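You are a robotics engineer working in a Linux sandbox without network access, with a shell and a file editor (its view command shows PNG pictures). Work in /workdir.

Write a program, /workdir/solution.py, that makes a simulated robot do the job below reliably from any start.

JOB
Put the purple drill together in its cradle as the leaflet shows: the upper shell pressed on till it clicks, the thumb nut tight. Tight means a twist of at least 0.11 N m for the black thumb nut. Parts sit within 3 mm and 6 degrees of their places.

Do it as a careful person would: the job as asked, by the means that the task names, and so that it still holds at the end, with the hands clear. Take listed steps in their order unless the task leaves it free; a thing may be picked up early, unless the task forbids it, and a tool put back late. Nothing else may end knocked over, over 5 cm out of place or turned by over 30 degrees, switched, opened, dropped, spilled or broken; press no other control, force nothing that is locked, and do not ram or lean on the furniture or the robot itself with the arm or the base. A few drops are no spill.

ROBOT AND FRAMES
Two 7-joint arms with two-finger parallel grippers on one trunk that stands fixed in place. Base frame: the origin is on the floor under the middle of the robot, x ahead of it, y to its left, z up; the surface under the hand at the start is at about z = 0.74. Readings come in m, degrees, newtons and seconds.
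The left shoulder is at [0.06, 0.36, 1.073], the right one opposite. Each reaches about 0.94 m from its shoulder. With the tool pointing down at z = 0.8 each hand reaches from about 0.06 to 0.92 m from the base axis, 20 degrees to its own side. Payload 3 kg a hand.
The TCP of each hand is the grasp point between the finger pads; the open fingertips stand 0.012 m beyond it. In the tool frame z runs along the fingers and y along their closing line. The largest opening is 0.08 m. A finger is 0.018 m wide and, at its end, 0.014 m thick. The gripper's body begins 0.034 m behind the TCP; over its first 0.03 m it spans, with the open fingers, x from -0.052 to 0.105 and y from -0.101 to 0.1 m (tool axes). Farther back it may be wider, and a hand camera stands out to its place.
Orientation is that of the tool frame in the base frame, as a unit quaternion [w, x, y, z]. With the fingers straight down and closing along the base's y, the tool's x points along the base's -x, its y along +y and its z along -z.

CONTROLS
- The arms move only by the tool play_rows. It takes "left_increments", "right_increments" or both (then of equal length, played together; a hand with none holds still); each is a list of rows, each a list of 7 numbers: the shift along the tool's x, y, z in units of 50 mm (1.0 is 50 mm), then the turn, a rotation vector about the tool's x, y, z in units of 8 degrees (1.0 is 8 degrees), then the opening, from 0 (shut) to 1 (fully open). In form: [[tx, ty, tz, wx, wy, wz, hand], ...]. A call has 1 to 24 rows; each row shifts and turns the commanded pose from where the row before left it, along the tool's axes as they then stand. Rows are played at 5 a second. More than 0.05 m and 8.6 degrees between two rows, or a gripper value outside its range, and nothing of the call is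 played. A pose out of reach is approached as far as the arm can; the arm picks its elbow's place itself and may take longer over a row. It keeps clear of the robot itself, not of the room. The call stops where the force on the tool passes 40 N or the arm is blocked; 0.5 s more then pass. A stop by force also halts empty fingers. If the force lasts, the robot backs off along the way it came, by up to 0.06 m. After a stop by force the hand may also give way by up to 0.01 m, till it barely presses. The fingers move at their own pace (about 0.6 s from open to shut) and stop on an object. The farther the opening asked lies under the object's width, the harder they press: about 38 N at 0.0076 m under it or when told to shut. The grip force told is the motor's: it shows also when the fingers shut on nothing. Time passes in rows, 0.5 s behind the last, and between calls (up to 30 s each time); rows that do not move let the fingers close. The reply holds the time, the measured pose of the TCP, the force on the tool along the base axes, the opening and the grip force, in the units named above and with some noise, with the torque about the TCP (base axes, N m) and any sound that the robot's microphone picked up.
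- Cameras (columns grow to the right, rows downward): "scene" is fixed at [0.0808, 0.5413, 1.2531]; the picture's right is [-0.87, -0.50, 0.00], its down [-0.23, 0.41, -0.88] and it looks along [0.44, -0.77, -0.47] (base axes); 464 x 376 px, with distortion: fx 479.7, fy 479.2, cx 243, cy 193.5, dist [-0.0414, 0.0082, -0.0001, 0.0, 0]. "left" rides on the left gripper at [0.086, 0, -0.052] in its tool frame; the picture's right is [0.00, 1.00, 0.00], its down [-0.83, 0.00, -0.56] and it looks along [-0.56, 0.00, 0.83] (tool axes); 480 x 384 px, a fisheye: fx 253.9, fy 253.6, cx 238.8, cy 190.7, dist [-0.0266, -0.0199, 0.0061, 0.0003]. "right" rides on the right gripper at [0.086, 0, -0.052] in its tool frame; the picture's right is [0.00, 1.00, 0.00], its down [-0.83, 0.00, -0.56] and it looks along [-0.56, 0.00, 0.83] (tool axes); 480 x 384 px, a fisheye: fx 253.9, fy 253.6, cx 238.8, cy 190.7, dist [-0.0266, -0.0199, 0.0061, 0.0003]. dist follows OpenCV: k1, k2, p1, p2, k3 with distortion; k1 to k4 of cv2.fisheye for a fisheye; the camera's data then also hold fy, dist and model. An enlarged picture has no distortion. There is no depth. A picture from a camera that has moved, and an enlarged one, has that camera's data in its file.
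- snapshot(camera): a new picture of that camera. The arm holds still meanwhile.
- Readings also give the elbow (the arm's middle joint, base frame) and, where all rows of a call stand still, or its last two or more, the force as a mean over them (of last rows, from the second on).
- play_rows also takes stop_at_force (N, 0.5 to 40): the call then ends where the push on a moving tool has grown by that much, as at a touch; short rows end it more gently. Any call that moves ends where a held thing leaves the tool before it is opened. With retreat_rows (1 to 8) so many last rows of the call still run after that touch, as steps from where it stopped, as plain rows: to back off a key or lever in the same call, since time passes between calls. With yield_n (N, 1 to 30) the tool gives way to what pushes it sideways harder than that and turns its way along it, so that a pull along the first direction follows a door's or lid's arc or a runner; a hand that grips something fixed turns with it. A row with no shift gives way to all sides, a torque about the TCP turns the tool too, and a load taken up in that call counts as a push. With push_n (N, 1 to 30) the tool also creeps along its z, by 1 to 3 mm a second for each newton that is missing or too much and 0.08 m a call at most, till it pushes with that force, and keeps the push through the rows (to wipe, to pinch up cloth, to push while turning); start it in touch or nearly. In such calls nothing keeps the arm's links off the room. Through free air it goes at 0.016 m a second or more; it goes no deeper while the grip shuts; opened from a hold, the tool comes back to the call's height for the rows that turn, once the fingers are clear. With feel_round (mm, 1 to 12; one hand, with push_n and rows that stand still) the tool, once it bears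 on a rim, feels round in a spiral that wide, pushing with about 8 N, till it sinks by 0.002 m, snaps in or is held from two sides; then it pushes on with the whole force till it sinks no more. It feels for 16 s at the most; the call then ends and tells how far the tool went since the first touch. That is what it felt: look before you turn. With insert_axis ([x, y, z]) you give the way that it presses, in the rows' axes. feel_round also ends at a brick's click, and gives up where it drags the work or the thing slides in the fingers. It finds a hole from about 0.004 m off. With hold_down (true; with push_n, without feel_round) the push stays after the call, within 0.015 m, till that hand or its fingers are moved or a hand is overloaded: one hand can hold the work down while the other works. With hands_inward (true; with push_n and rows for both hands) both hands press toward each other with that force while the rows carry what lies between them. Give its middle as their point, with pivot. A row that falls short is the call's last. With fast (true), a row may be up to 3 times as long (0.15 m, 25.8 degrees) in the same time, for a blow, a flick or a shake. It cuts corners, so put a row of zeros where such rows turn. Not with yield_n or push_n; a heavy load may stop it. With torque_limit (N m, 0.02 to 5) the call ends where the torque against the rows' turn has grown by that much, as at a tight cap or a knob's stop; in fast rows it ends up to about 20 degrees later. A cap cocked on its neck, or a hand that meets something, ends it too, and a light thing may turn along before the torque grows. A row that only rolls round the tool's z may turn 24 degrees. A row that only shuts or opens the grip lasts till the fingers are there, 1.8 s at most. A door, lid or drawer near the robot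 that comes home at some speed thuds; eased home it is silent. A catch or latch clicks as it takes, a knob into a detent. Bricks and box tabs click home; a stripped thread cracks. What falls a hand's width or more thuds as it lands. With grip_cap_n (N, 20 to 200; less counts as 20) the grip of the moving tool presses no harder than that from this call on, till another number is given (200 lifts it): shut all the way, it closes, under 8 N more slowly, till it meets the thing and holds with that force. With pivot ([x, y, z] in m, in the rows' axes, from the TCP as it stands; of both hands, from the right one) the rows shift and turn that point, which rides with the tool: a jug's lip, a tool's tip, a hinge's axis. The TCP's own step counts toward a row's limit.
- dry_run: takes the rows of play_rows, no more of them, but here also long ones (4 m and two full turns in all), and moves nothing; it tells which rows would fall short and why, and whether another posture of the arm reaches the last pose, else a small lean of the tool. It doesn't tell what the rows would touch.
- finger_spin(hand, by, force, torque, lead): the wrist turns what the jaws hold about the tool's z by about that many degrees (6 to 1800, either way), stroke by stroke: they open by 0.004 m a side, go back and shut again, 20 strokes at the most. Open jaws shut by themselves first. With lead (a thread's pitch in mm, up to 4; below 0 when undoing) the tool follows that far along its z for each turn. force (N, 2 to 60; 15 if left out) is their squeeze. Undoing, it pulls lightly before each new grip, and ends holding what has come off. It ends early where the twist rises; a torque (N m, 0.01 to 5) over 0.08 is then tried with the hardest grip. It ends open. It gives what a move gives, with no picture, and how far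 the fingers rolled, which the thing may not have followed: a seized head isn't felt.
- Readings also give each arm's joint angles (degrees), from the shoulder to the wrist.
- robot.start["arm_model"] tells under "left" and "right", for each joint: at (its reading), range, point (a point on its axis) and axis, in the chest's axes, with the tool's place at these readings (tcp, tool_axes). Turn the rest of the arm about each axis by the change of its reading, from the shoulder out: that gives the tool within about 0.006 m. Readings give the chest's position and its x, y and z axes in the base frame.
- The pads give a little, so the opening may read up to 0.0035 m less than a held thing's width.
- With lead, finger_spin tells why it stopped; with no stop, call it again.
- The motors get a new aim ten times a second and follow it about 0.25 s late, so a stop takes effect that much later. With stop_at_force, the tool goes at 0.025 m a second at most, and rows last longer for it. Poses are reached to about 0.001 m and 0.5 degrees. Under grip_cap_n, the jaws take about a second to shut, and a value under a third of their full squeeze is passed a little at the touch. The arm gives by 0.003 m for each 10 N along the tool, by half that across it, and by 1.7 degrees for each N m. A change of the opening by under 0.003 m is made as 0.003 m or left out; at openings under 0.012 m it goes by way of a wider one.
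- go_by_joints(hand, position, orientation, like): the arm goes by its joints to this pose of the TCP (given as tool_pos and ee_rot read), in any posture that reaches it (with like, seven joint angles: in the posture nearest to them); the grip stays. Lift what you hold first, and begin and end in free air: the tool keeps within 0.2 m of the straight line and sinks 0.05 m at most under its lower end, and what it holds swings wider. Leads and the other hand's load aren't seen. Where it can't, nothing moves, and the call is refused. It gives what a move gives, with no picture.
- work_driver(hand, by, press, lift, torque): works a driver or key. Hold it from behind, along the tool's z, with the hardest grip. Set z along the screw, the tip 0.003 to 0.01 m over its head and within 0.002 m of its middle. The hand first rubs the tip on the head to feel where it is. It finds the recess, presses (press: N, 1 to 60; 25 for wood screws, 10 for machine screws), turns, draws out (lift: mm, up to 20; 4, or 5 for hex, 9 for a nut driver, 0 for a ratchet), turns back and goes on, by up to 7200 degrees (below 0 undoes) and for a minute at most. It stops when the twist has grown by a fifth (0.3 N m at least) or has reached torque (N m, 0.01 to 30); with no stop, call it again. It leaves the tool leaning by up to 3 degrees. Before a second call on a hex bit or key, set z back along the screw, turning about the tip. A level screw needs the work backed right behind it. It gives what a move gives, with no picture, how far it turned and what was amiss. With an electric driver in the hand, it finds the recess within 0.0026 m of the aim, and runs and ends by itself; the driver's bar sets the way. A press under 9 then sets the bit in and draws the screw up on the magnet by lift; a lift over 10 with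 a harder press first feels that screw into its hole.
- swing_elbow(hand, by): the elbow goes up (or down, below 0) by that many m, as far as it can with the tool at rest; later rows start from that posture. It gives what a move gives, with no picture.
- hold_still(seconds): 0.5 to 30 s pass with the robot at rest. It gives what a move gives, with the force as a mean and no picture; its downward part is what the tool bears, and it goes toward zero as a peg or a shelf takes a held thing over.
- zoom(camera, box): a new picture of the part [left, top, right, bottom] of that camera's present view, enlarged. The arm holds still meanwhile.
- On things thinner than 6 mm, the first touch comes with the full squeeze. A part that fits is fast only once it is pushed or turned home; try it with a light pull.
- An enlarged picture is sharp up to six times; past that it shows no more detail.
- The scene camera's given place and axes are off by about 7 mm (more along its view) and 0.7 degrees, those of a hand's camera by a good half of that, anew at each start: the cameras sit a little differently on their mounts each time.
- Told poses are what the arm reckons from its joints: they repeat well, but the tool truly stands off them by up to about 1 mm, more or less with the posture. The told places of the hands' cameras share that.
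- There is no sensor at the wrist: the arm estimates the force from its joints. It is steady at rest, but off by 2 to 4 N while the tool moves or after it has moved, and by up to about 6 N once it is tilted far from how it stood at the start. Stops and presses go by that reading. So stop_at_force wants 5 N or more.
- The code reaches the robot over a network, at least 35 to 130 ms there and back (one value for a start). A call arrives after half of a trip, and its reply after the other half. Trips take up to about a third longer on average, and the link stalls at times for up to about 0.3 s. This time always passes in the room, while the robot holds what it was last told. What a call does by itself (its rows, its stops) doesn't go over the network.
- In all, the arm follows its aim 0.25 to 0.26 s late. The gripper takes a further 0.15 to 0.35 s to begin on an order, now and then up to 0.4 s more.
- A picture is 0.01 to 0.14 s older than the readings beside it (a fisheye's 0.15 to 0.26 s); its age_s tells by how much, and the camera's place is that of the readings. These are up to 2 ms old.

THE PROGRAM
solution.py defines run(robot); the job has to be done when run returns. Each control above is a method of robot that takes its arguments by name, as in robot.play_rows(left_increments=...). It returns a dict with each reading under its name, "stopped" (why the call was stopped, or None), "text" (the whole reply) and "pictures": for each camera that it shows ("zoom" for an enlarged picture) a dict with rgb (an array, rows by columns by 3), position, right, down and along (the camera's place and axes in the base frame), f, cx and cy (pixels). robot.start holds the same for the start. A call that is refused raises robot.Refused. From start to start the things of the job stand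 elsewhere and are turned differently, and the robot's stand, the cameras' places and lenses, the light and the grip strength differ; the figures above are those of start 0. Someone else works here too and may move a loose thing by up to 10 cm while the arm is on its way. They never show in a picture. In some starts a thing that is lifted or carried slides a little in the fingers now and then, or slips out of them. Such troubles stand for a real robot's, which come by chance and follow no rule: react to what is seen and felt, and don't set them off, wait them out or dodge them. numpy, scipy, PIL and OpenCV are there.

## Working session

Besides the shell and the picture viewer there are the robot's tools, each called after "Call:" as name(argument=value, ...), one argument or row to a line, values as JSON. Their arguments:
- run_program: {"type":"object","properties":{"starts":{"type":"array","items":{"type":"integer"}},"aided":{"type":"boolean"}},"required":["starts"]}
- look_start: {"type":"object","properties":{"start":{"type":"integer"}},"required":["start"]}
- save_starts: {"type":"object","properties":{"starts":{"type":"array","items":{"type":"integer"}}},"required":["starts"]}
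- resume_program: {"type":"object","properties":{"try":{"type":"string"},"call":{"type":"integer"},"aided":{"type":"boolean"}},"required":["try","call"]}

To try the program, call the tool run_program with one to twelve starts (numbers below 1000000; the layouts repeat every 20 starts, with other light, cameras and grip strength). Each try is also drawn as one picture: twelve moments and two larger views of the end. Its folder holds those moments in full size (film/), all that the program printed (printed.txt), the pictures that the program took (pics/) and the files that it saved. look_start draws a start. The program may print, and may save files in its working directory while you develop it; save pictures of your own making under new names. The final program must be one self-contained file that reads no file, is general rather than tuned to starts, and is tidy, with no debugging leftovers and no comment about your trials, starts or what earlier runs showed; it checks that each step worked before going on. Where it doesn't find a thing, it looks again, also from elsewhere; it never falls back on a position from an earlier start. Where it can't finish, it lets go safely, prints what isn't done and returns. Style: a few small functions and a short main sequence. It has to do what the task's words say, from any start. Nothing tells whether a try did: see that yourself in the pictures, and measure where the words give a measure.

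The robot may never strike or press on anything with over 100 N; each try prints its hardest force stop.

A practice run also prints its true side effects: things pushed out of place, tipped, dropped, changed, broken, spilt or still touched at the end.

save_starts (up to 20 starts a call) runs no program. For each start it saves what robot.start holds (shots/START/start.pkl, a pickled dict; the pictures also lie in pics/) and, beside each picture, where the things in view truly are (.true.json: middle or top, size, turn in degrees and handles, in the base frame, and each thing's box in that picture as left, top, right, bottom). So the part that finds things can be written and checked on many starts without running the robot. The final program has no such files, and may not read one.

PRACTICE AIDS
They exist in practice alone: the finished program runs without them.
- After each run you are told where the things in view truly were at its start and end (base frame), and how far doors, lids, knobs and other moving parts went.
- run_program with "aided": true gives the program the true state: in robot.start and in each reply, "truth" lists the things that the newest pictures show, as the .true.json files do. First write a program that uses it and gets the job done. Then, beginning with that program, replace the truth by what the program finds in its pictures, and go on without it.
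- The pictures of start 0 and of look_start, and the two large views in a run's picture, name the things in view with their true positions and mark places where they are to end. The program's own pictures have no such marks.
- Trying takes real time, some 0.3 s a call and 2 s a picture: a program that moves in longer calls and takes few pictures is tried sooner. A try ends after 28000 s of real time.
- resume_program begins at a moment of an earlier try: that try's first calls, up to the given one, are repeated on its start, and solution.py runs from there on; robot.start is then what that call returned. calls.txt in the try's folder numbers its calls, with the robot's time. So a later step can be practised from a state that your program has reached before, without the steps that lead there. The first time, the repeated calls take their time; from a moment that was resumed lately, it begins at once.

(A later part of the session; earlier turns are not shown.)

```bash
cd /workdir && ls && wc -l src/*.py && cat src/a_geometry.py src/b_models.py
```

```text
base.py
dev.py
ex1.py
lg
m1.py
m2.py
m3.py
m4.py
m5.py
m6.py
mk
mkdata.py
mont.py
off.py
opt.py
orb.py
pics
runs
shots
solution.py
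src
start0
sub.py
t1.py
t2.py
t3.py
t4.py
t5.py
t6.py
t7.py
t8.py
tmp
  210 src/a_geometry.py
  133 src/b_models.py
  263 src/c_vision.py
  156 src/d_arm.py
  261 src/e_bench.py
  169 src/f_job.py
  104 src/z_dev.py
 1296 total
"""Put the purple drill together in its cradle.

Lengths are in mm and angles in degrees. A pose is a 4 x 4 matrix in the base frame.
Every part has a small 3-D model. It is found by its colours, measured by fitting the
model's edges to enlarged hand-camera pictures, and measured again in the fingers.
"""
from dataclasses import dataclass, replace
from itertools import product

import cv2
import numpy as np
from numpy.linalg import inv, norm
from scipy.linalg import block_diag
from scipy.ndimage import maximum_filter
from scipy.optimize import least_squares
from scipy.spatial import ConvexHull, KDTree
from scipy.spatial.transform import Rotation


class Trouble(Exception):
    """The job cannot go on."""


class Mishap(Exception):
    """A step went wrong and may be tried again."""


# ---------------------------------------------------------------- geometry

def frame(x=0, y=0, z=0, rx=0, ry=0, rz=0):
    """The pose with this shift and this rotation vector."""
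    pose = np.eye(4)
    pose[:3, :3] = cv2.Rodrigues(np.radians([rx, ry, rz], dtype=float))[0]
    pose[:3, 3] = x, y, z
    return pose


def unframe(pose):
    return np.r_[pose[:3, 3], Rotation.from_matrix(pose[:3, :3]).as_rotvec(degrees=True)]


def moved(pose, points):
    return points @ pose[:3, :3].T + pose[:3, 3]


def raised(pose, height):
    return frame(z=height) @ pose


def apart(a, b):
    """Distance and angle between two poses."""
    step = unframe(inv(a) @ b)
    return norm(step[:3]), norm(step[3:])


def box(x0, x1, y0, y1, z0, z1):
    return np.array(list(product((x0, x1), (y0, y1), (z0, z1))), float)


def ring(x, y, z, radius, start=0, end=360):
    a = np.radians(np.linspace(start, end, round((end - start) / 9) + 1))
    return np.c_[x + radius * np.cos(a), y + radius * np.sin(a), np.full(len(a), z)]


def rod(x0, x1, radius, end_radius=None):
    """A cylinder or cone along x."""
    return np.vstack([ring(0, 0, x0, radius), ring(0, 0, x1, end_radius or radius)])[:, [2, 0, 1]]


def post(x, y, radius, z0, z1):
    return np.vstack([ring(x, y, z0, radius), ring(x, y, z1, radius)])


def prism(corners, z0, z1):
    return np.array([(x, y, z) for x, y in corners for z in (z0, z1)], float)


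def slab(x0, x1, y0, y1, z0, z1, radius):
    """A box with round upright corners."""
    return np.vstack([post(x, y, radius, z0, z1)
                      for x in (x0 + radius, x1 - radius) for y in (y0 + radius, y1 - radius)])


def line(z, *corners):
    return np.array([(x, y, z) for x, y in corners], float)


def rectangle(x0, x1, y0, y1, z):
    return line(z, (x0, y0), (x1, y0), (x1, y1), (x0, y1), (x0, y0))


def skin(solid, step=3):
    """Points all over the surface of a convex solid."""
    points = []
    for a, b, c in solid[ConvexHull(solid).simplices]:
        n = int(max(norm(a - b), norm(b - c), norm(c - a)) / step) + 1
        i, j = np.triu_indices(n + 1)
        points.append(a + np.outer(j / n, b - a) + np.outer(i / n, c - b))
    points = np.vstack(points)
    return points[np.unique(np.round(points / (0.5 * step)), axis=0, return_index=True)[1]]


class Solid:
    """A coloured convex body: its corners, its faces (outward normal and offset) and a ball around it."""

    def __init__(self, colour, corners, faces=None):
        self.colour, self.corners = colour, corners
        self.faces = np.unique(ConvexHull(corners).equations.round(5), axis=0) if faces is None else faces
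        self.centre = corners.mean(0)
        self.radius = norm(corners - self.centre, axis=1).max()

    def at(self, pose):
        return Solid(self.colour, moved(pose, self.corners), self.faces @ inv(pose))


def hidden(points, eye, solids):
    """Which points lie behind one of these solids, seen from eye."""
    covered = np.zeros(len(points), bool)
    rays = (points - eye) / norm(points - eye, axis=1, keepdims=True)
    for solid in solids:
        way = solid.centre - eye
        near = np.flatnonzero(way @ way - (rays @ way) ** 2 < solid.radius ** 2)
        normals, offsets = solid.faces[:, :3], solid.faces[:, 3] + 0.05
        here, there = points[near] @ normals.T + offsets, normals @ eye + offsets
        cut = here / (here - there + 1e-12)
        enter = np.where((here > 0) & (there < 0), cut, 0).max(1)
        leave = np.where((here < 0) & (there > 0), cut, 1).min(1)
        covered[near] |= (enter < leave) & ~((here > 0) & (there > 0)).any(1)
    return covered


def hull_edges(solid):
    """Each edge of a convex solid with the normals of the two faces that meet there."""
    hull = ConvexHull(solid)
    normals = hull.equations[:, :3]
    for face, k in product(range(len(normals)), range(3)):
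        other = hull.neighbors[face, k]
        if other > face and normals[face] @ normals[other] < 0.9999:
            yield *solid[np.delete(hull.simplices[face], k)], normals[face], normals[other]


class Shape:
    """Coloured convex solids. Those in `crisp` show their edges, rounded by a radius; so do the lines in `marks`."""

    def __init__(self, crisp=(), soft=(), marks=()):
        self.solids = [Solid(*solid[:2]) for solid in (*soft, *crisp)]
        self.colours = sorted({solid.colour for solid in self.solids})
        self.corners = np.vstack([solid.corners for solid in self.solids])
        self.length = np.ptp(self.corners, axis=0).max()
        self.skin = np.vstack([skin(solid.corners) for solid in self.solids])
        up = np.array([0, 0, 1.])
        edges = [(*edge, edge[2] @ edge[3] < 0.9, radius) for _, solid, radius in crisp for edge in hull_edges(solid)]
        edges += [(a, b, up, up, True, 0) for mark in marks for a, b in zip(mark, mark[1:])]
        samples = []
        for a, b, *rest in edges:
            length = norm(b - a)
            margin, n = (max(1, rest[-1]) / length if length > 6 else 0), max(1, int(length / 1.2))
            samples += [(a + (b - a) * (margin + (1 - 2 * margin) * (i + 0.5) / n), (b - a) / length, *rest)
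                        for i in range(n)]
        self.points, self.tangents, self.one, self.other, self.sharp, self.radii = map(np.array, zip(*samples))

    def edges_from(self, eye):
        """The edge points that can be seen from eye, and their directions."""
        one, other = (((eye - self.points) * normal).sum(1) > 0 for normal in (self.one, self.other))
        shown = np.flatnonzero((one != other) | (one & self.sharp))
        shown = shown[~hidden(self.points[shown], eye, self.solids)]
        points, tangents, out = self.points[shown], self.tangents[shown], (self.one + self.other)[shown]
        across = np.cross(tangents, points - eye)
        bulge = np.where((one != other)[shown, None], across * (across * out).sum(1, keepdims=True), out)
        inward = 2 * out / (out ** 2).sum(1, keepdims=True)
        return points + self.radii[shown, None] * (bulge / norm(bulge, axis=1, keepdims=True) - inward), tangents

    def at(self, pose):
        return [solid.at(pose) for solid in self.solids]

    def bottom(self, pose):
        return moved(pose, self.corners)[:, 2].min()


def extents(pose, boxes):
    """The least and the greatest x, y, z of each box (x0, x1, y0, y1, z0, z1 about pose)."""
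    middle = moved(pose, (boxes[:, 1::2] + boxes[:, ::2]) / 2)
    half = (boxes[:, 1::2] - boxes[:, ::2]) / 2 @ np.abs(pose[:3, :3]).T
    return middle - half, middle + half


def within(points, low, high):
    for axis in 2, 0, 1:
        points = points[(points[:, axis] > low[axis]) & (points[:, axis] < high[axis])]
    return points


def clearance(pose, boxes, points, most=12.5):
    """The least distance from the boxes about pose to the points; below 0 inside."""
    lows, highs = extents(pose, boxes)
    points = within(points, lows.min(0) - most, highs.max(0) + most)
    for limits, low, high in zip(boxes, lows, highs):
        near = (within(points, low - most, high + most) - pose[:3, 3]) @ pose[:3, :3]
        if len(near):
            outside = np.maximum(limits[::2] - near, near - limits[1::2])
            most = min(most, (norm(np.maximum(outside, 0), axis=1) + np.minimum(outside.max(1), 0)).min())
        if most < 0:
            break
    return most


def tops(points, step=2):
    """The highest of these points in each little square."""
    points = points[np.argsort(-points[:, 2])]
    return points[np.unique(np.floor(points[:, :2] / step) @ [1e4, 1], return_index=True)[1]]

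# ---------------------------------------------------------------- the drill
# The lower shell's frame lies in its top face, x toward the chuck and y toward the head.

SHELL_HEIGHT = 39
STUD = (-46, -78.5)
HEAD = slab(-69, 69, 40.5, 98.5, 0, 1, 6)[:, :2]
FOOT = slab(-62, 47, -98.5, -58.5, 0, 1, 6)[:, :2]
NECK = [(-30, 41), (20, 41), (20, 3), (9, -11), (-30, 18)]
HANDLE = [(-30, 18), (10, -5), (2.5, -59), (-44, -59)]

LOWER_SHELL = Shape(
    crisp=[('grey', post(*STUD, 2.45, 0, 48.5), 0)],
    soft=[('wood', slab(-88.5, 88, 21, 118, -38, -9, 28)), ('wood', box(70, 112, 30, 109, -38, -9)),
          ('wood', slab(-81, 66.5, -118, -39, -38, -9, 24)),
          ('wood', prism([(-49, 22), (39, 22), (39, -5), (25, -40), (-59, -40)], -38, -9)),
          *[('purple', prism(outline, -9, 0)) for outline in (HEAD, FOOT, NECK, HANDLE)]],
    marks=[line(0, (4.6, 63), (4.6, 50.9), (-60.6, 50.9), (-60.6, 88.1), (4.6, 88.1), (4.6, 76)),
           line(0, (7.9, 63), (7.9, 46.9), (61.6, 46.9), (61.6, 57)),
           line(0, (7.9, 76), (7.9, 92.1), (61.6, 92.1), (61.6, 82)),
           rectangle(-11.6, 13.6, 34.4, 44.6, 0), rectangle(-29.6, -6.4, -53.1, -11.9, 0),
           line(0, (9.6, 31.1), (-19.6, 31.1), (-19.6, -2.1), (9.6, -2.1), (9.6, 6)),
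           line(0, (-26, -92.1), (-31.6, -92.1), (-31.6, -70.9), (7.6, -70.9), (7.6, -92.1), (2, -92.1)),
           line(0, (39.6, -68.9), (22.4, -68.9), (22.4, -88.1), (39.6, -88.1)),
           line(0, (-54, 98.5), (62, 98.5)), line(0, (-69, 56), (-69, 84)),
           line(0, (69, 46), (69, 57)), line(0, (69, 82), (69, 92)),
           line(0, (30, 40.5), (62, 40.5)), line(0, (-54, 40.5), (-38, 40.5)),
           line(0, (12, -58.5), (40, -58.5)), line(0, (-62, -92), (-62, -65)),
           line(0, (-54, -98.5), (-27, -98.5)), line(0, (3, -98.5), (40, -98.5)),
           line(0, (47, -72), (47, -64)), line(0, (47, -93), (47, -85))])

GEARBOX = Shape(crisp=[
    ('grey', box(-68.5, -62.5, -22, -5.4, -22, 22), 0.5), ('grey', box(-68.5, -62.5, 5.4, 22, -22, 22), 0.5),
    ('grey', box(-62.5, -56.5, -22, 22, -22, 22), 0.5), ('grey', rod(-56.5, -16.2, 22), 0.6),
    ('grey', rod(-30.4, -26.3, 22.2), 0), ('grey', rod(-16.2, -6.4, 11), 0), ('black', rod(-6.4, 15.7, 21.3), 0),
    ('black', rod(19.6, 51.6, 19.2), 0), ('grey', np.vstack([rod(51.6, 60, 19, 17.4), rod(60, 68.6, 17.4, 11.5)]), 0)])

MOTOR = Shape(crisp=[
    ('black', rod(-35.8, -31.2, 16.1), 0.5), ('grey', rod(-31.2, 24, 18), 0.9), ('grey', rod(-15, 11.1, 18.3), 0),
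    ('black', box(24, 28, -18, 18, -18, 18), 1), ('yellow', rod(28, 35.1, 3.9), 0)],
    marks=[rectangle(-27.9, -20.9, -4, 4, 18.1)])

TRIGGER = Shape(crisp=[('black', box(-14, 14, -16, 16, -12, 12), 1.1), ('red', box(13, 38.6, -8.2, 13.1, -6.4, 6.4), 1.4)],
                soft=[('grey', box(-10, 10, -11, 11, 11.8, 11.9))], marks=[rectangle(-10, 10, -11, 11, 12.2)])

SLIDER_BARS = [('red', box(-7, 7, -4.45, 4.45, -27, 27), 1.9), ('red', box(-12, 12, -4.5, 4.5, -5, 5), 1.1)]
STAND_BLOCK = ('wood', slab(-25, 25, -20, 20, -29, -5, 4), 0)
SLIDER, STAND, SLIDER_IN_STAND = Shape(SLIDER_BARS), Shape([STAND_BLOCK]), Shape([STAND_BLOCK, *SLIDER_BARS])

BOARD = Shape(crisp=[('green', box(-11, 11, -20, 20, -11, 3), 0.7),
                     *[('grey', box(-10, 10, 4.5 * k - 1, 4.5 * k + 1, 2.8, 11), 0) for k in range(-4, 5)]])

LIGHT = Shape(crisp=[('grey', box(-8, 8, -9, 9, -10, 10), 0.8), ('yellow', box(7, 18, -5, 5, -4.8, 4.8), 1.7)])

CONTACTS = Shape(crisp=[('blue', box(-19, 19, -10, 10, -11, 11), 1),
                        *[('yellow', box(x - 0.9, x + 0.9, -25, -10, -5, 5), 0) for x in (-10, 10)]])

UPPER_SHELL = Shape(
    crisp=[('purple', post(-27, -78.5, 2.2, 20.2, 27.4), 0)],
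    soft=[('purple', np.vstack([prism(outline, 0, top - 8), prism(0.86 * (outline - np.mean(outline, 0))
                                                                  + np.mean(outline, 0), top - 1, top)]))
          for outline, top in ((HEAD, 26), (FOOT, 20), (np.array(NECK), 20), (np.array(HANDLE), 20))],
    marks=[rectangle(0.2, 46, 65.1, 78.9, 26.15), ring(*STUD, 20.4, 2.95),
           np.array([(-6.6, 34.4, 23.3), (8.6, 34.4, 23.3), (8.6, 44.6, 25.6), (-6.6, 44.6, 25.6), (-6.6, 34.4, 23.3)]),
           np.vstack([ring(-8.4, -4.3, 20.2, 8.35, -16, 164), ring(-20.4, -46.4, 20.2, 8.35, 164, 344),
                      ring(-8.4, -4.3, 20.2, 8.35, -16, -7)[:1]]),
           *[rectangle(x - 51.3, x - 48.9, y - 3.6, y + 3.6, 26.1) for x in range(0, 25, 6) for y in (61.8, 78)]])

HOLDER = Shape(crisp=[('orange', slab(-32, 32, -9, 9, -6, 6, 5), 0)],
               marks=[ring(-23, 0, 6, 3.2), ring(-4, 0, 6, 3.2), line(6, (20.4, -2.8), (4, -2.8), (4, 2.8), (20.4, 2.8))])

NUT = Shape(crisp=[('black', post(0, 0, 10.95, -3.6, 9), 0), ('black', post(0, 0, 5.5, -9, -3.6), 0)],
            marks=[ring(0, 0, 9, 3.65)])


@dataclass
class Grip:
    """The fingers close along the part's y, turned by yaw, and reach past point by one of the depths."""
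    point: tuple
    yaw: float
    width: float
    depths: tuple
    cost: float = 0
    rolls: tuple = (0,)


@dataclass(eq=False)
class Part:
    """A part, its seat in the lower shell's frame, and where it is now.

    It goes into its seat from the height entry, and may be let go up to drop above it.
    It looks the same after each of its turns.
    """
    name: str
    shape: Shape
    seat: tuple
    entry: float
    drop: float
    grips: list
    turns: tuple = (0,)
    pose: np.ndarray = None


def drill_parts():
    """The parts in the leaflet's order."""
    rolls = (0, -6, 6, -12, 12, -18, 18, -24, 24)
    return [
        Part('gearbox', GEARBOX, (77, 69.5, 0), 22, 14,
             [Grip((4.5, 0, 0), 0, 43, (6, 4), 0, rolls), Grip((31, 0, 0), 0, 38, (6, 4), 12, rolls),
              Grip((-42, 0, 0), 0, 44, (6, 4), 16, rolls)]),
        Part('motor', MOTOR, (-24, 69.5, 0), 26, 17, [Grip((-2, 0, 0), 0, 36.2, (5.5, 4), 0, rolls)]),
        Part('trigger switch', TRIGGER, (-5, 14.5, 0), 12, 5,
             [Grip((0, 0, 12), 0, 32, (10.5, 8)), Grip((26, 2.5, 6), 0, 21.3, (10,), 20),
              Grip((12.5, 2.5, 12), 90, 53, (17,), 20)]),
        Part('direction slider', SLIDER, (1, 39.5, 0), 27, 4,
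             [Grip((0, y, 27), 90, 14, (13, 10), 0) for y in (-3, 3)]
             + [Grip((x, 0, 27), 0, 9.2, (7,), 15) for x in (-3, 3)], (0, 180)),
        Part('speed board', BOARD, (-18, -32.5, 0), 11, 4,
             [Grip((0, 0, 11), 90, 20, (7,)), Grip((0, 0, 11), 0, 40, (17,), 10)], (0, 180)),
        Part('work light', LIGHT, (31, -78.5, 0), 10, 4,
             [Grip((0, 0, 9.8), 0, 18.2, (8.5,)), Grip((-2, 0, 9.8), 90, 16.2, (4.5,), 15),
              Grip((5, 0, 9.8), 90, 26, (15,), 15)]),
        Part('contact block', CONTACTS, (-12, -81.5, 0), 11, 4,
             [Grip((0, 0, 10.7), 0, 20.2, (5,)), Grip((0, 0, 10.7), 90, 38, (17,), 10)]),
        Part('upper shell', UPPER_SHELL, (0, 0, 0), 49, 0,
             [Grip((-14.5, -20, 20), 81, 44, (17,)), Grip((-17.5, -38, 20), 81, 45, (17,), 8),
              Grip((28, -78.5, 20), 0, 40, (17,), 30), Grip((-48, 69.5, 20), 0, 58, (17,), 30),
              Grip((42, 69.5, 20), 0, 58, (17,), 30)]),
        Part('bit holder', HOLDER, (-23, -78.5, 26.3), 29, 3,
             [Grip((x, 0, 6), 0, 18, (10,), abs(x - 6) / 3) for x in (6, 20, -12)]
             + [Grip((0, 0, 6), 90, 64, (10,), 15)]),
        Part('thumb nut', NUT, (*STUD, 41.3), 17, 0,
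             [Grip((0, 0, 9), yaw, 22, (10,)) for yaw in range(0, 180, 15)], tuple(range(0, 360, 15)))]
```

```bash
cd /workdir && cat src/c_vision.py src/d_arm.py
```

```text
# ---------------------------------------------------------------- pictures

# Each colour is a stretch in log(red / green), log(blue / green), counted from the mat's colour.
COLOURS = {'mat': ((0, 0), (0.02, 0.01), 0.05), 'green': ((-0.15, -0.13), (-0.9, -0.5), 0.08),
           'grey': ((0.19, 0.16), (0.13, 0.1), 0.05), 'black': ((0.2, 0.14), (0.13, 0.07), 0.05),
           'red': ((0.62, 0.1), (1.35, -0.1), 0.14), 'blue': ((-0.02, 0.42), (-0.5, 0.6), 0.11),
           'yellow': ((0.18, -0.17), (0.35, -1.5), 0.11), 'orange': ((0.36, -0.15), (0.75, -0.8), 0.11),
           'purple': ((0.28, 0.33), (0.45, 0.6), 0.06), 'wood': ((0.33, -0.14), (0.6, -0.27), 0.08)}
CELL = 2
ON_TABLE = (4, 4, 0.2, 0.1, 0.1, 5)
IN_HAND = (3, 0.5, 3, 1, 6, 1)


def camera_pose(picture):
    axes = np.array([picture[key] for key in ('right', 'down', 'along')]).T
    return frame(*1000 * np.array(picture['position']), *Rotation.from_matrix(axes).as_rotvec(degrees=True))


def sample(image, pixels):
    pixels = pixels.astype(np.float32)
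    return cv2.remap(image, pixels[..., 0], pixels[..., 1], cv2.INTER_LINEAR, borderMode=cv2.BORDER_REPLICATE)


class View:
    """An enlarged picture of a hand camera."""

    def __init__(self, arm, picture):
        self.arm, self.told = arm, camera_pose(picture)
        self.f, self.middle = picture['f'], np.array([picture['cx'], picture['cy']])
        self.image = cv2.GaussianBlur(picture['rgb'].astype(np.float32), (0, 0), 0.7)
        self.size = np.array(self.image.shape[1::-1])
        self.tool = self.told @ inv(arm.mount)
        level = np.log(self.image[::6, ::6] + 8).reshape(-1, 3)
        self.mat = np.median(level, axis=0) if arm.mat is None else arm.mat
        alike = np.ptp(level - self.mat, axis=1) < 0.08
        if alike.mean() > 0.1:
            self.mat = arm.mat = np.median(level[alike], axis=0)
        self.fingers = arm.blinds(self.tool)

    @property
    def pose(self):
        return self.told @ self.arm.camera_error

    def pixels(self, points):
        seen = moved(inv(self.pose), points)
        return seen[..., :2] / np.maximum(seen[..., 2:], 1) * self.f + self.middle

    def inside(self, pixels, margin=4):
        return ((pixels > margin) & (pixels < self.size - margin)).all(-1)


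def find_edges(image, pixels, normals, width):
    """How far along its normal each pixel lies from the likeliest edge, and how clear that edge is."""
    steps = np.arange(-np.ceil(3 * width) - 2, np.ceil(3 * width) + 2.1, 0.5)
    across = pixels[:, None] + steps[:, None] * normals[:, None]
    profile = sum(sample(image, across + k * normals[:, None, ::-1] * [1, -1]) for k in (-1.5, 0, 1.5)) / 3
    slope = norm(profile[:, 3:] - profile[:, :-3], axis=2)
    before, peak, after, steps = slope[:, :-2], slope[:, 1:-1], slope[:, 2:], steps[1:-4] + 0.75
    merit = ((peak >= after) & (peak > before)) * peak ** 2 / (peak ** 2 + 300) * np.exp(-0.5 * (steps / width) ** 2)
    best = np.arange(len(pixels)), merit.argmax(1)
    bend = np.minimum(before[best] - 2 * peak[best] + after[best], -1e-6)
    return steps[best[1]] + np.clip(0.25 * (before[best] - after[best]) / bend, -0.5, 0.5), merit[best]


def edges_in(view, shape, pose, others):
    """The shape's edge points that this view shows, and their directions."""
    eye = view.pose[:3, 3]
    points, tangents = shape.edges_from(moved(inv(pose), eye))
    placed = moved(pose, points)
    shown = view.inside(view.pixels(placed)) & ~hidden(placed, eye, [*others, *view.fingers])
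    return points[shown], tangents[shown]


def edge_equations(view, points, tangents, pose, width):
    """What the edges in a view say about a small move of the shape, and of the camera."""
    pixels = view.pixels(moved(pose, points))
    normals = (view.pixels(moved(pose, points + 0.1 * tangents)) - pixels)[:, ::-1] * [1, -1]
    normals /= norm(normals, axis=1, keepdims=True) + 1e-12
    to_camera = inv(view.pose) @ pose
    seen = moved(to_camera, points)
    scale = view.f / seen[:, 2:]
    offsets, merit = find_edges(view.image, pixels, normals, max(1.0, width * np.median(scale)))
    pull = scale * np.c_[normals, -(normals * seen[:, :2]).sum(1) / seen[:, 2]]
    own = pull @ to_camera[:3, :3]
    rows = np.c_[own, np.radians(np.cross(points, own)), -pull, -np.radians(np.cross(seen, pull))]
    return rows, offsets, merit


def fit(shape, pose, views, slack, others=(), width=2.0, calibrate=False, axes=None):
    """The pose at which the shape's edges lie on those in the views, and how well they do (0 to 1).

    slack says how far the given pose may be off along and about the axes (the base's, if none are given),
    width how far to look for an edge. With calibrate, the camera's place on the hand is corrected too.
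    """
    turn = (pose if axes is None else inv(axes) @ pose)[:3, :3]
    prior = block_diag(turn, turn, np.eye(6)) / np.r_[slack, [4, 4, 4, 0.5, 0.5, 0.5] if calibrate else [1e-6] * 6][:, None]
    total = np.zeros(12)
    for widths in np.geomspace(width, 0.4, 6), (0.3, 0.25, 0.25):
        edges = [(view, *edges_in(view, shape, pose, others)) for view in views]
        edges = [shown for shown in edges if len(shown[1]) > 15]
        if not edges:
            return pose, 0.0
        for width in widths:
            rows, offsets, merit = map(np.concatenate, zip(*(edge_equations(*e, pose, width) for e in edges)))
            trust = np.sqrt(merit) / 3
            step = np.linalg.lstsq(np.r_[rows * trust[:, None], prior],
                                   np.r_[offsets * trust, -prior @ total], rcond=None)[0]
            total += step
            pose = pose @ frame(*step[:6])
            if calibrate:
                views[0].arm.camera_error = views[0].arm.camera_error @ frame(*step[6:])
    return pose, merit.sum() / (len(merit) + 5)


def likeliest(shape, poses, view, others, count=6):
    """Those of the poses, all close to the first, at which the shape's edges meet most edges in the view."""
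    points, tangents = edges_in(view, shape, poses[0], others)
    if len(points) < 15:
        return poses[:1]
    points, tangents = (values[::len(points) // 200 + 1] for values in (points, tangents))
    scale = view.f / norm(moved(inv(view.pose) @ poses[0], points), axis=1).mean()
    smooth = cv2.GaussianBlur(view.image, (0, 0), 0.25 * scale)
    pixels = np.array([view.pixels(moved(pose, points)) for pose in poses])
    normals = (np.array([view.pixels(moved(pose, points + 0.1 * tangents)) for pose in poses]) - pixels)[..., ::-1] * [1, -1]
    normals *= 0.4 * scale / (norm(normals, axis=2, keepdims=True) + 1e-12)
    contrast = norm(sample(smooth, pixels + normals) - sample(smooth, pixels - normals), axis=2)
    scores, found = (contrast / (contrast + 30)).mean(1), [0]
    for _ in range(count):
        scores[np.abs(pixels - pixels[found[-1]]).max((1, 2)) < 1.5 * scale] = 0
        found.append(scores.argmax())
    return [poses[k] for k in found]


def colour_maps(image, mat):
    """For each colour, how well each pixel matches it (0 to 1)."""
    level = np.log(image + 8) - mat
    tint, light = level[..., ::2] - level[..., 1:2], level.mean(-1)
    maps = {}
    for name, (a, b, spread) in COLOURS.items():
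        a, way = np.float32(a), np.float32(np.subtract(b, a))
        off = tint - a - np.clip((tint - a) @ way / (way @ way), 0, 1)[..., None] * way
        maps[name] = np.exp(-0.5 * (off ** 2).sum(-1) / (spread * np.clip(0.5 - light, 1, 2)) ** 2)
    maps['mat'] *= np.clip(3 * light + 3.7, 0, 1)
    maps['grey'] *= np.clip(1.5 * light + 1, 0.2, 1)
    maps['black'] *= np.clip(0.7 - 2 * light, 0.1, 1)
    maps['grey'] = np.maximum(maps['grey'], (image.min(-1) > 215) & (image.max(-1) > 245))
    maps['green'] = np.max([maps['green'], 0.5 * maps['grey'], 0.5 * maps['black']], axis=0)
    return maps


class Chart:
    """The colours of a view, laid out on a level grid a little over the table."""

    def __init__(self, view, table):
        self.view, self.eye, self.height = view, view.pose[:3, 3], table + 12
        rays = np.c_[(box(0, view.size[0], 0, view.size[1], 0, 0)[:, :2] - view.middle) / view.f, np.ones(8)]
        rays = rays @ view.pose[:3, :3].T
        rim = self.eye[:2] + rays[:, :2] / np.maximum(-rays[:, 2:], 0.3) * (self.eye[2] - self.height)
        self.origin = rim.min(0)
        self.size = tuple(np.int32(np.ptp(rim, axis=0) / CELL)[::-1])
        pixels = view.pixels(self.places(np.dstack(np.indices(self.size)[::-1])))
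        self.seen = view.inside(pixels, 1) & ~self.cover(view.fingers)
        self.colours = colour_maps(sample(view.image, pixels), view.mat)

    def places(self, cells):
        return np.insert(self.origin + CELL * cells, 2, self.height, axis=-1)

    def cells(self, points):
        stretch = (self.eye[2] - self.height) / np.maximum(self.eye[2] - points[..., 2:], 5)
        return (self.eye[:2] + (points - self.eye)[..., :2] * stretch - self.origin) / CELL

    def cover(self, solids):
        """Where these solids stand in the view."""
        canvas = np.zeros(self.size, np.uint8)
        for solid in solids:
            cv2.fillConvexPoly(canvas, cv2.convexHull(np.int32(self.cells(solid.corners).round())), 1)
        return canvas > 0

    def stencil(self, shape, pose):
        """Where each colour of the shape would show, and the mat around it; also the corner cell of that."""
        solids = sorted(shape.at(pose), key=lambda solid: -norm(solid.centre - self.eye))
        cells = self.cells(moved(pose, shape.corners))
        corner = np.int32(cells.min(0)) - 4
        canvas = np.zeros(np.int32(cells.max(0) - corner + 6)[::-1], np.uint8)
        for solid in solids:
            cv2.fillConvexPoly(canvas, cv2.convexHull(np.int32((self.cells(solid.corners) - corner).round())),
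                               1 + shape.colours.index(solid.colour))
        masks = {colour: canvas == k for k, colour in enumerate(shape.colours, 1) if (canvas == k).any()}
        masks['mat'] = (cv2.dilate(canvas, np.ones((5, 5))) > 0) & (canvas == 0)
        return masks, corner

    def evidence(self, shape, others):
        """The colour maps for this shape, undecided where other things hide the view."""
        open_view = self.seen & ~self.cover(others)
        maps = {colour: np.where(open_view, self.colours[colour], 0.25) for colour in shape.colours}
        maps['mat'] = np.where(open_view, self.colours['mat'], 0.6)
        return {colour: np.float32(image) for colour, image in maps.items()}

    def match(self, shape, pose, maps, reach):
        """How well the colours fit, for each shift of the pose by up to reach cells."""
        masks, corner = self.stencil(shape, pose)
        size = np.add(masks['mat'].shape[::-1], 2 * reach)
        total = weights = 0
        for colour, mask in masks.items():
            patch = cv2.warpAffine(maps[colour], np.c_[np.eye(2), reach - corner], tuple(size),
                                   flags=cv2.INTER_NEAREST, borderValue=0.6 if colour == 'mat' else 0.25)
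            weight = np.sqrt(mask.sum())
            total += weight * np.log(0.1 + cv2.matchTemplate(patch, np.float32(mask / mask.sum()), cv2.TM_CCORR))
            weights += weight
        return np.exp(total / weights) - 0.1

    def candidates(self, shape, rest, maps):
        """The likeliest poses of the shape, going by its colours, when it lies as rest does."""
        if any((maps[colour] > 0.4).sum() < 3 for colour in shape.colours if colour not in ('grey', 'yellow')):
            return
        middle, reach = self.origin + CELL * np.array(self.size[::-1]) / 2, max(self.size) // 2
        rough = np.max([self.match(shape, frame(*middle, rz=yaw) @ rest, maps, reach)
                        for yaw in range(0, 360, 20)], axis=0)
        for _ in range(3):
            _, best, _, cell = cv2.minMaxLoc(rough)
            if best < 0.38:
                return
            cv2.circle(rough, cell, int(0.5 * shape.length / CELL), 0, -1)
            spot, found = middle + CELL * (np.array(cell) - reach), []
            for yaw in range(0, 360, 8):
                _, merit, _, shift = cv2.minMaxLoc(self.match(shape, frame(*spot, rz=yaw) @ rest, maps, 9))
                found.append((merit, frame(*spot + CELL * (np.array(shift) - 9), rz=yaw) @ rest))
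            merits = np.array([merit for merit, _ in found])
            peaks = (merits == maximum_filter(merits, 5, mode='wrap')) & (merits > max(0.45, 0.85 * merits.max()))
            yield from (found[k][1] for k in np.argsort(-merits * peaks)[:4] if peaks[k])


def search(shape, rests, charts, others, guesses=()):
    """The matches for the shape in these charts, the best first: each a merit (0 to 1) and a pose."""
    matches = []
    for chart in charts:
        maps = chart.evidence(shape, others)
        for pose in [*guesses, *(pose for rest in rests for pose in chart.candidates(shape, rest, maps))]:
            pose, edges = fit(shape, pose, [chart.view], ON_TABLE, others, width=2.5)
            matches.append((edges * chart.match(shape, pose, maps, 1).max(), pose))
    return sorted((match for match in matches if match[0] > 0.2), key=lambda match: -match[0])


def clutter(charts, known, table, behind):
    """Points on what stands on the mat besides the known solids. Paper beyond x = behind is a leaning leaflet."""
    grid = np.dstack([*np.mgrid[200:1100:5, -800:700:5], np.full((180, 300), table + 12)]).astype(float)
    seen, busy, paper = np.zeros((3, 180, 300))
    for chart in charts:
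        bare = np.maximum(chart.colours['mat'], chart.colours['green'] > 0.55) > 0.1
        bare |= cv2.dilate(np.uint8(chart.cover(known)), np.ones((11, 11))) > 0
        layers = np.float32(np.dstack([chart.seen, ~bare, chart.colours['grey']]) * chart.seen[..., None])
        layers = sample(np.pad(layers, ((1, 1), (1, 1), (0, 0))), chart.cells(grid) + 1)
        seen, busy, paper = seen + layers[..., 0], busy + layers[..., 1], paper + layers[..., 2]
    busy = cv2.morphologyEx(np.uint8((seen > 0.9) & (busy > 0.8 * seen)), cv2.MORPH_OPEN, np.ones((3, 3))) > 0
    paper = (busy & (cv2.blur(busy * paper / (seen + 1e-9), (21, 9)) > 0.27) & (grid[..., 0] > behind))
    depth = 5 * np.cumsum(np.cumsum(paper, axis=0) > 0, axis=0)
    busy |= (depth > 0) & (depth < 200)
    grid[..., 2] = table + np.where(depth > 0, np.minimum(1.95 * depth, 270), 72)
    walls = grid[busy & (cv2.erode(np.uint8(busy), np.ones((3, 3))) == 0)]
    points = np.vstack([grid[::2, ::2][busy[::2, ::2]], *(walls - [0, 0, drop] for drop in range(0, 270, 20))])
    return points[points[:, 2] > table]

# ---------------------------------------------------------------- arms

DOWN = frame(ry=180)


def tool_pose(position, yaw, lean=(0, 0)):
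    """The tool pointing down, turned by yaw, then leant about the base's x and y."""
    return frame(*position, *lean) @ frame(rz=yaw) @ DOWN


def lean_of(pose):
    axis = np.cross([0, 0, -1], pose[:3, 2])[:2]
    return axis / (norm(axis) + 1e-12) * np.degrees(np.arccos(np.clip(-pose[2, 2], -1, 1)))


def hand_boxes(opening):
    """The hand as boxes in the tool frame: x0, x1, y0, y1, z0, z1."""
    finger = np.array([(-9, 9, 0, 14.5, -8, 12), (-10, 10, 8, 21, -13, -5), (-11, 11, 8, 27, -34, -13)])
    finger = finger + np.array([0, 0, 1, 1, 0, 0]) * opening / 2
    body = [(-24, 24, -104, 104, -64, -34), (-33, 33, -104, 104, -100, -52), (-53, -29, -18, 18, -72, -38),
            (66, 106, -17, 17, -75, -34), (25, 80, -8, 8, -100, -55), (-75, 75, -105, 105, -140, -100),
            (-60, 60, -60, 60, -300, -140)]
    return np.vstack([finger, finger[:, [0, 1, 3, 2, 4, 5]] * [1, 1, -1, -1, 1, 1], body])


class Arm:
    """One arm with its gripper and its camera."""

    def __init__(self, robot, side):
        self.robot, self.side = robot, side
        self.sign = 1 if side == 'left' else -1
        start = robot.start
        self.shoulder = 1000 * np.add(start['chest position'], start['arm_model'][side]['point'][0])
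        self.note(start)
        self.aim, self.grip = self.pose, 80
        self.lens = start['pictures'][side]
        self.mounts = [inv(self.pose) @ camera_pose(self.lens)]
        self.camera_error = np.eye(4)
        self.mat = self.shell = self.load = self.held = self.seemed = None

    def note(self, reply):
        w, x, y, z = reply[self.side + '_ee_rot']
        self.pose = frame(*1000 * np.array(reply[self.side + '_tool_pos']),
                          *Rotation.from_quat([x, y, z, w]).as_rotvec(degrees=True))
        self.opening = 1000 * reply[self.side + '_opening']
        self.reply = reply
        return reply

    @property
    def mount(self):
        """Where the robot says that the camera sits on the tool."""
        return frame(*np.median([unframe(mount) for mount in self.mounts], axis=0))

    def blinds(self, pose):
        """The parts of the hand that stand in its camera's view."""
        return [Solid('black', box(*limits)).at(pose) for limits in hand_boxes(self.opening)[:7]]

    def stretch(self, pose):
        """The distance from the shoulder to the wrist."""
        joint = moved(pose, np.array([0, 0, -207])) - self.shoulder
        along = joint @ pose[:3, 2]
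        return np.hypot(along, np.sqrt(joint @ joint - along ** 2) - 88)

    def spare_reach(self, pose):
        return min(719 - self.stretch(pose), self.stretch(pose) - 230)

    def wrist_yaw(self, pose):
        """The tool's yaw, unwound as the wrist holds it, and how far that is from the wrist's middle."""
        out = pose[:3, 3] - self.shoulder
        middle = np.degrees(np.arctan2(out[1], out[0])) - 45 * self.sign
        yaw = unframe(frame(0, 0, 0, *-lean_of(pose)) @ pose @ DOWN)[5]
        off = (yaw - middle + 180) % 360 - 180
        return middle + off, abs(off)

    def reaches(self, pose):
        return self.spare_reach(pose) > 10 and self.wrist_yaw(pose)[1] < 157

    def drawn_in(self, pose, spare=25):
        """The pose, brought nearer to the shoulder if it is too far out, or away if it is too near."""
        way = (self.shoulder - pose[:3, 3])[:2] * np.sign(self.stretch(pose) - 470)
        for _ in range(200):
            if self.spare_reach(pose) >= spare:
                break
            pose = frame(*2 * way / norm(way)) @ pose
        return pose

    def line(self, start, goal, step):
        """Evenly spaced poses from start to goal that keep the wrist within its range."""
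        a, b = (np.r_[pose[:3, 3], self.wrist_yaw(pose)[0], lean_of(pose)] for pose in (start, goal))
        n = int(max(norm(b[:3] - a[:3]) / step, (abs(b[3] - a[3]) + norm(b[4:] - a[4:])) / 7.5)) + 1
        return [tool_pose(v[:3], v[3], v[4:]) for v in np.linspace(a, b, n + 1)[1:]]

    def play(self, poses, **options):
        """Lead the tool through the poses. Returns why it was stopped, or None."""
        rows = []
        for pose in poses:
            rows.append([*map(float, unframe(inv(self.aim) @ pose) / [50, 50, 50, 8, 8, 8]), self.grip / 80])
            self.aim = pose
        for i in range(0, len(rows), 24):
            reply = self.note(self.robot.play_rows(**{self.side + '_increments': rows[i:i + 24]}, **options))
            if reply['stopped']:
                self.aim = self.pose
                return reply['stopped']
        slack = unframe(inv(self.aim) @ self.pose)
        self.aim = self.aim @ frame(*slack * (0.3 if np.abs(slack).max() < 4 else 1))
        return None

    def move(self, goal, step=40, **options):
        return self.play(self.line(self.aim, goal, step), **options)

    def go(self, stops):
        """Move through free air by way of these poses."""
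        stopped = self.play([self.drawn_in(pose, 5)
                             for a, b in zip([self.aim, *stops], stops) for pose in self.line(a, b, 32)])
        if stopped:
            raise Mishap(f'the {self.side} arm was stopped: {stopped}')

    def settle(self, goal, points, within=0.25):
        """Repeat a move until these points, which ride with the tool, are level with their goal."""
        for _ in range(12):
            self.go([goal])
            if np.abs(moved(self.pose, points) - moved(goal, points))[:, :2].max() < within:
                return

    def raise_elbow(self):
        """Keep the elbow up. Returns False if the shoulder has wound itself the wrong way round."""
        self.note(self.robot.swing_elbow(hand=self.side, by=0.3))
        angles = self.reply[self.side + '_joint angles']
        return abs(angles[2]) < 75

        self.grip = float(np.clip(opening, 0, 80))
        self.play([self.aim])

    def rest(self, seconds=0.5):
        return self.note(self.robot.hold_still(seconds=seconds))

    def look(self, points, margin=8):
        """An enlarged picture of the place where these points are."""
        self.rest()
        lens, (height, width) = self.lens, self.lens['rgb'].shape[:2]
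        camera = self.pose @ self.mount @ self.camera_error
        behind = hidden(points, camera[:3, 3], self.blinds(self.pose)[-1:])
        seen = moved(inv(camera), points if behind.all() else points[~behind])
        side = norm(seen[:, :2], axis=1, keepdims=True) + 1e-9
        angle = np.minimum(np.arctan2(side, seen[:, 2:]), 1)
        angle *= np.polyval([*lens['dist'][::-1], 1], angle ** 2)
        pixels = seen[:, :2] / side * angle * lens['f'] + [lens['cx'], lens['cy']]
        middle = np.clip((pixels.min(0) + pixels.max(0)) / 2, 30, [width - 30, height - 30])
        half = np.maximum(np.ptp(pixels, axis=0) / 2 + margin, 30)
        corners = np.clip([middle - half, middle + half], 0, [width, height])
        picture = self.robot.zoom(camera=self.side, box=[int(v) for v in corners.ravel()])['pictures']['zoom']
        if self.shell is None:
            self.mounts.append(inv(self.pose) @ camera_pose(picture))
        return View(self, picture)
```

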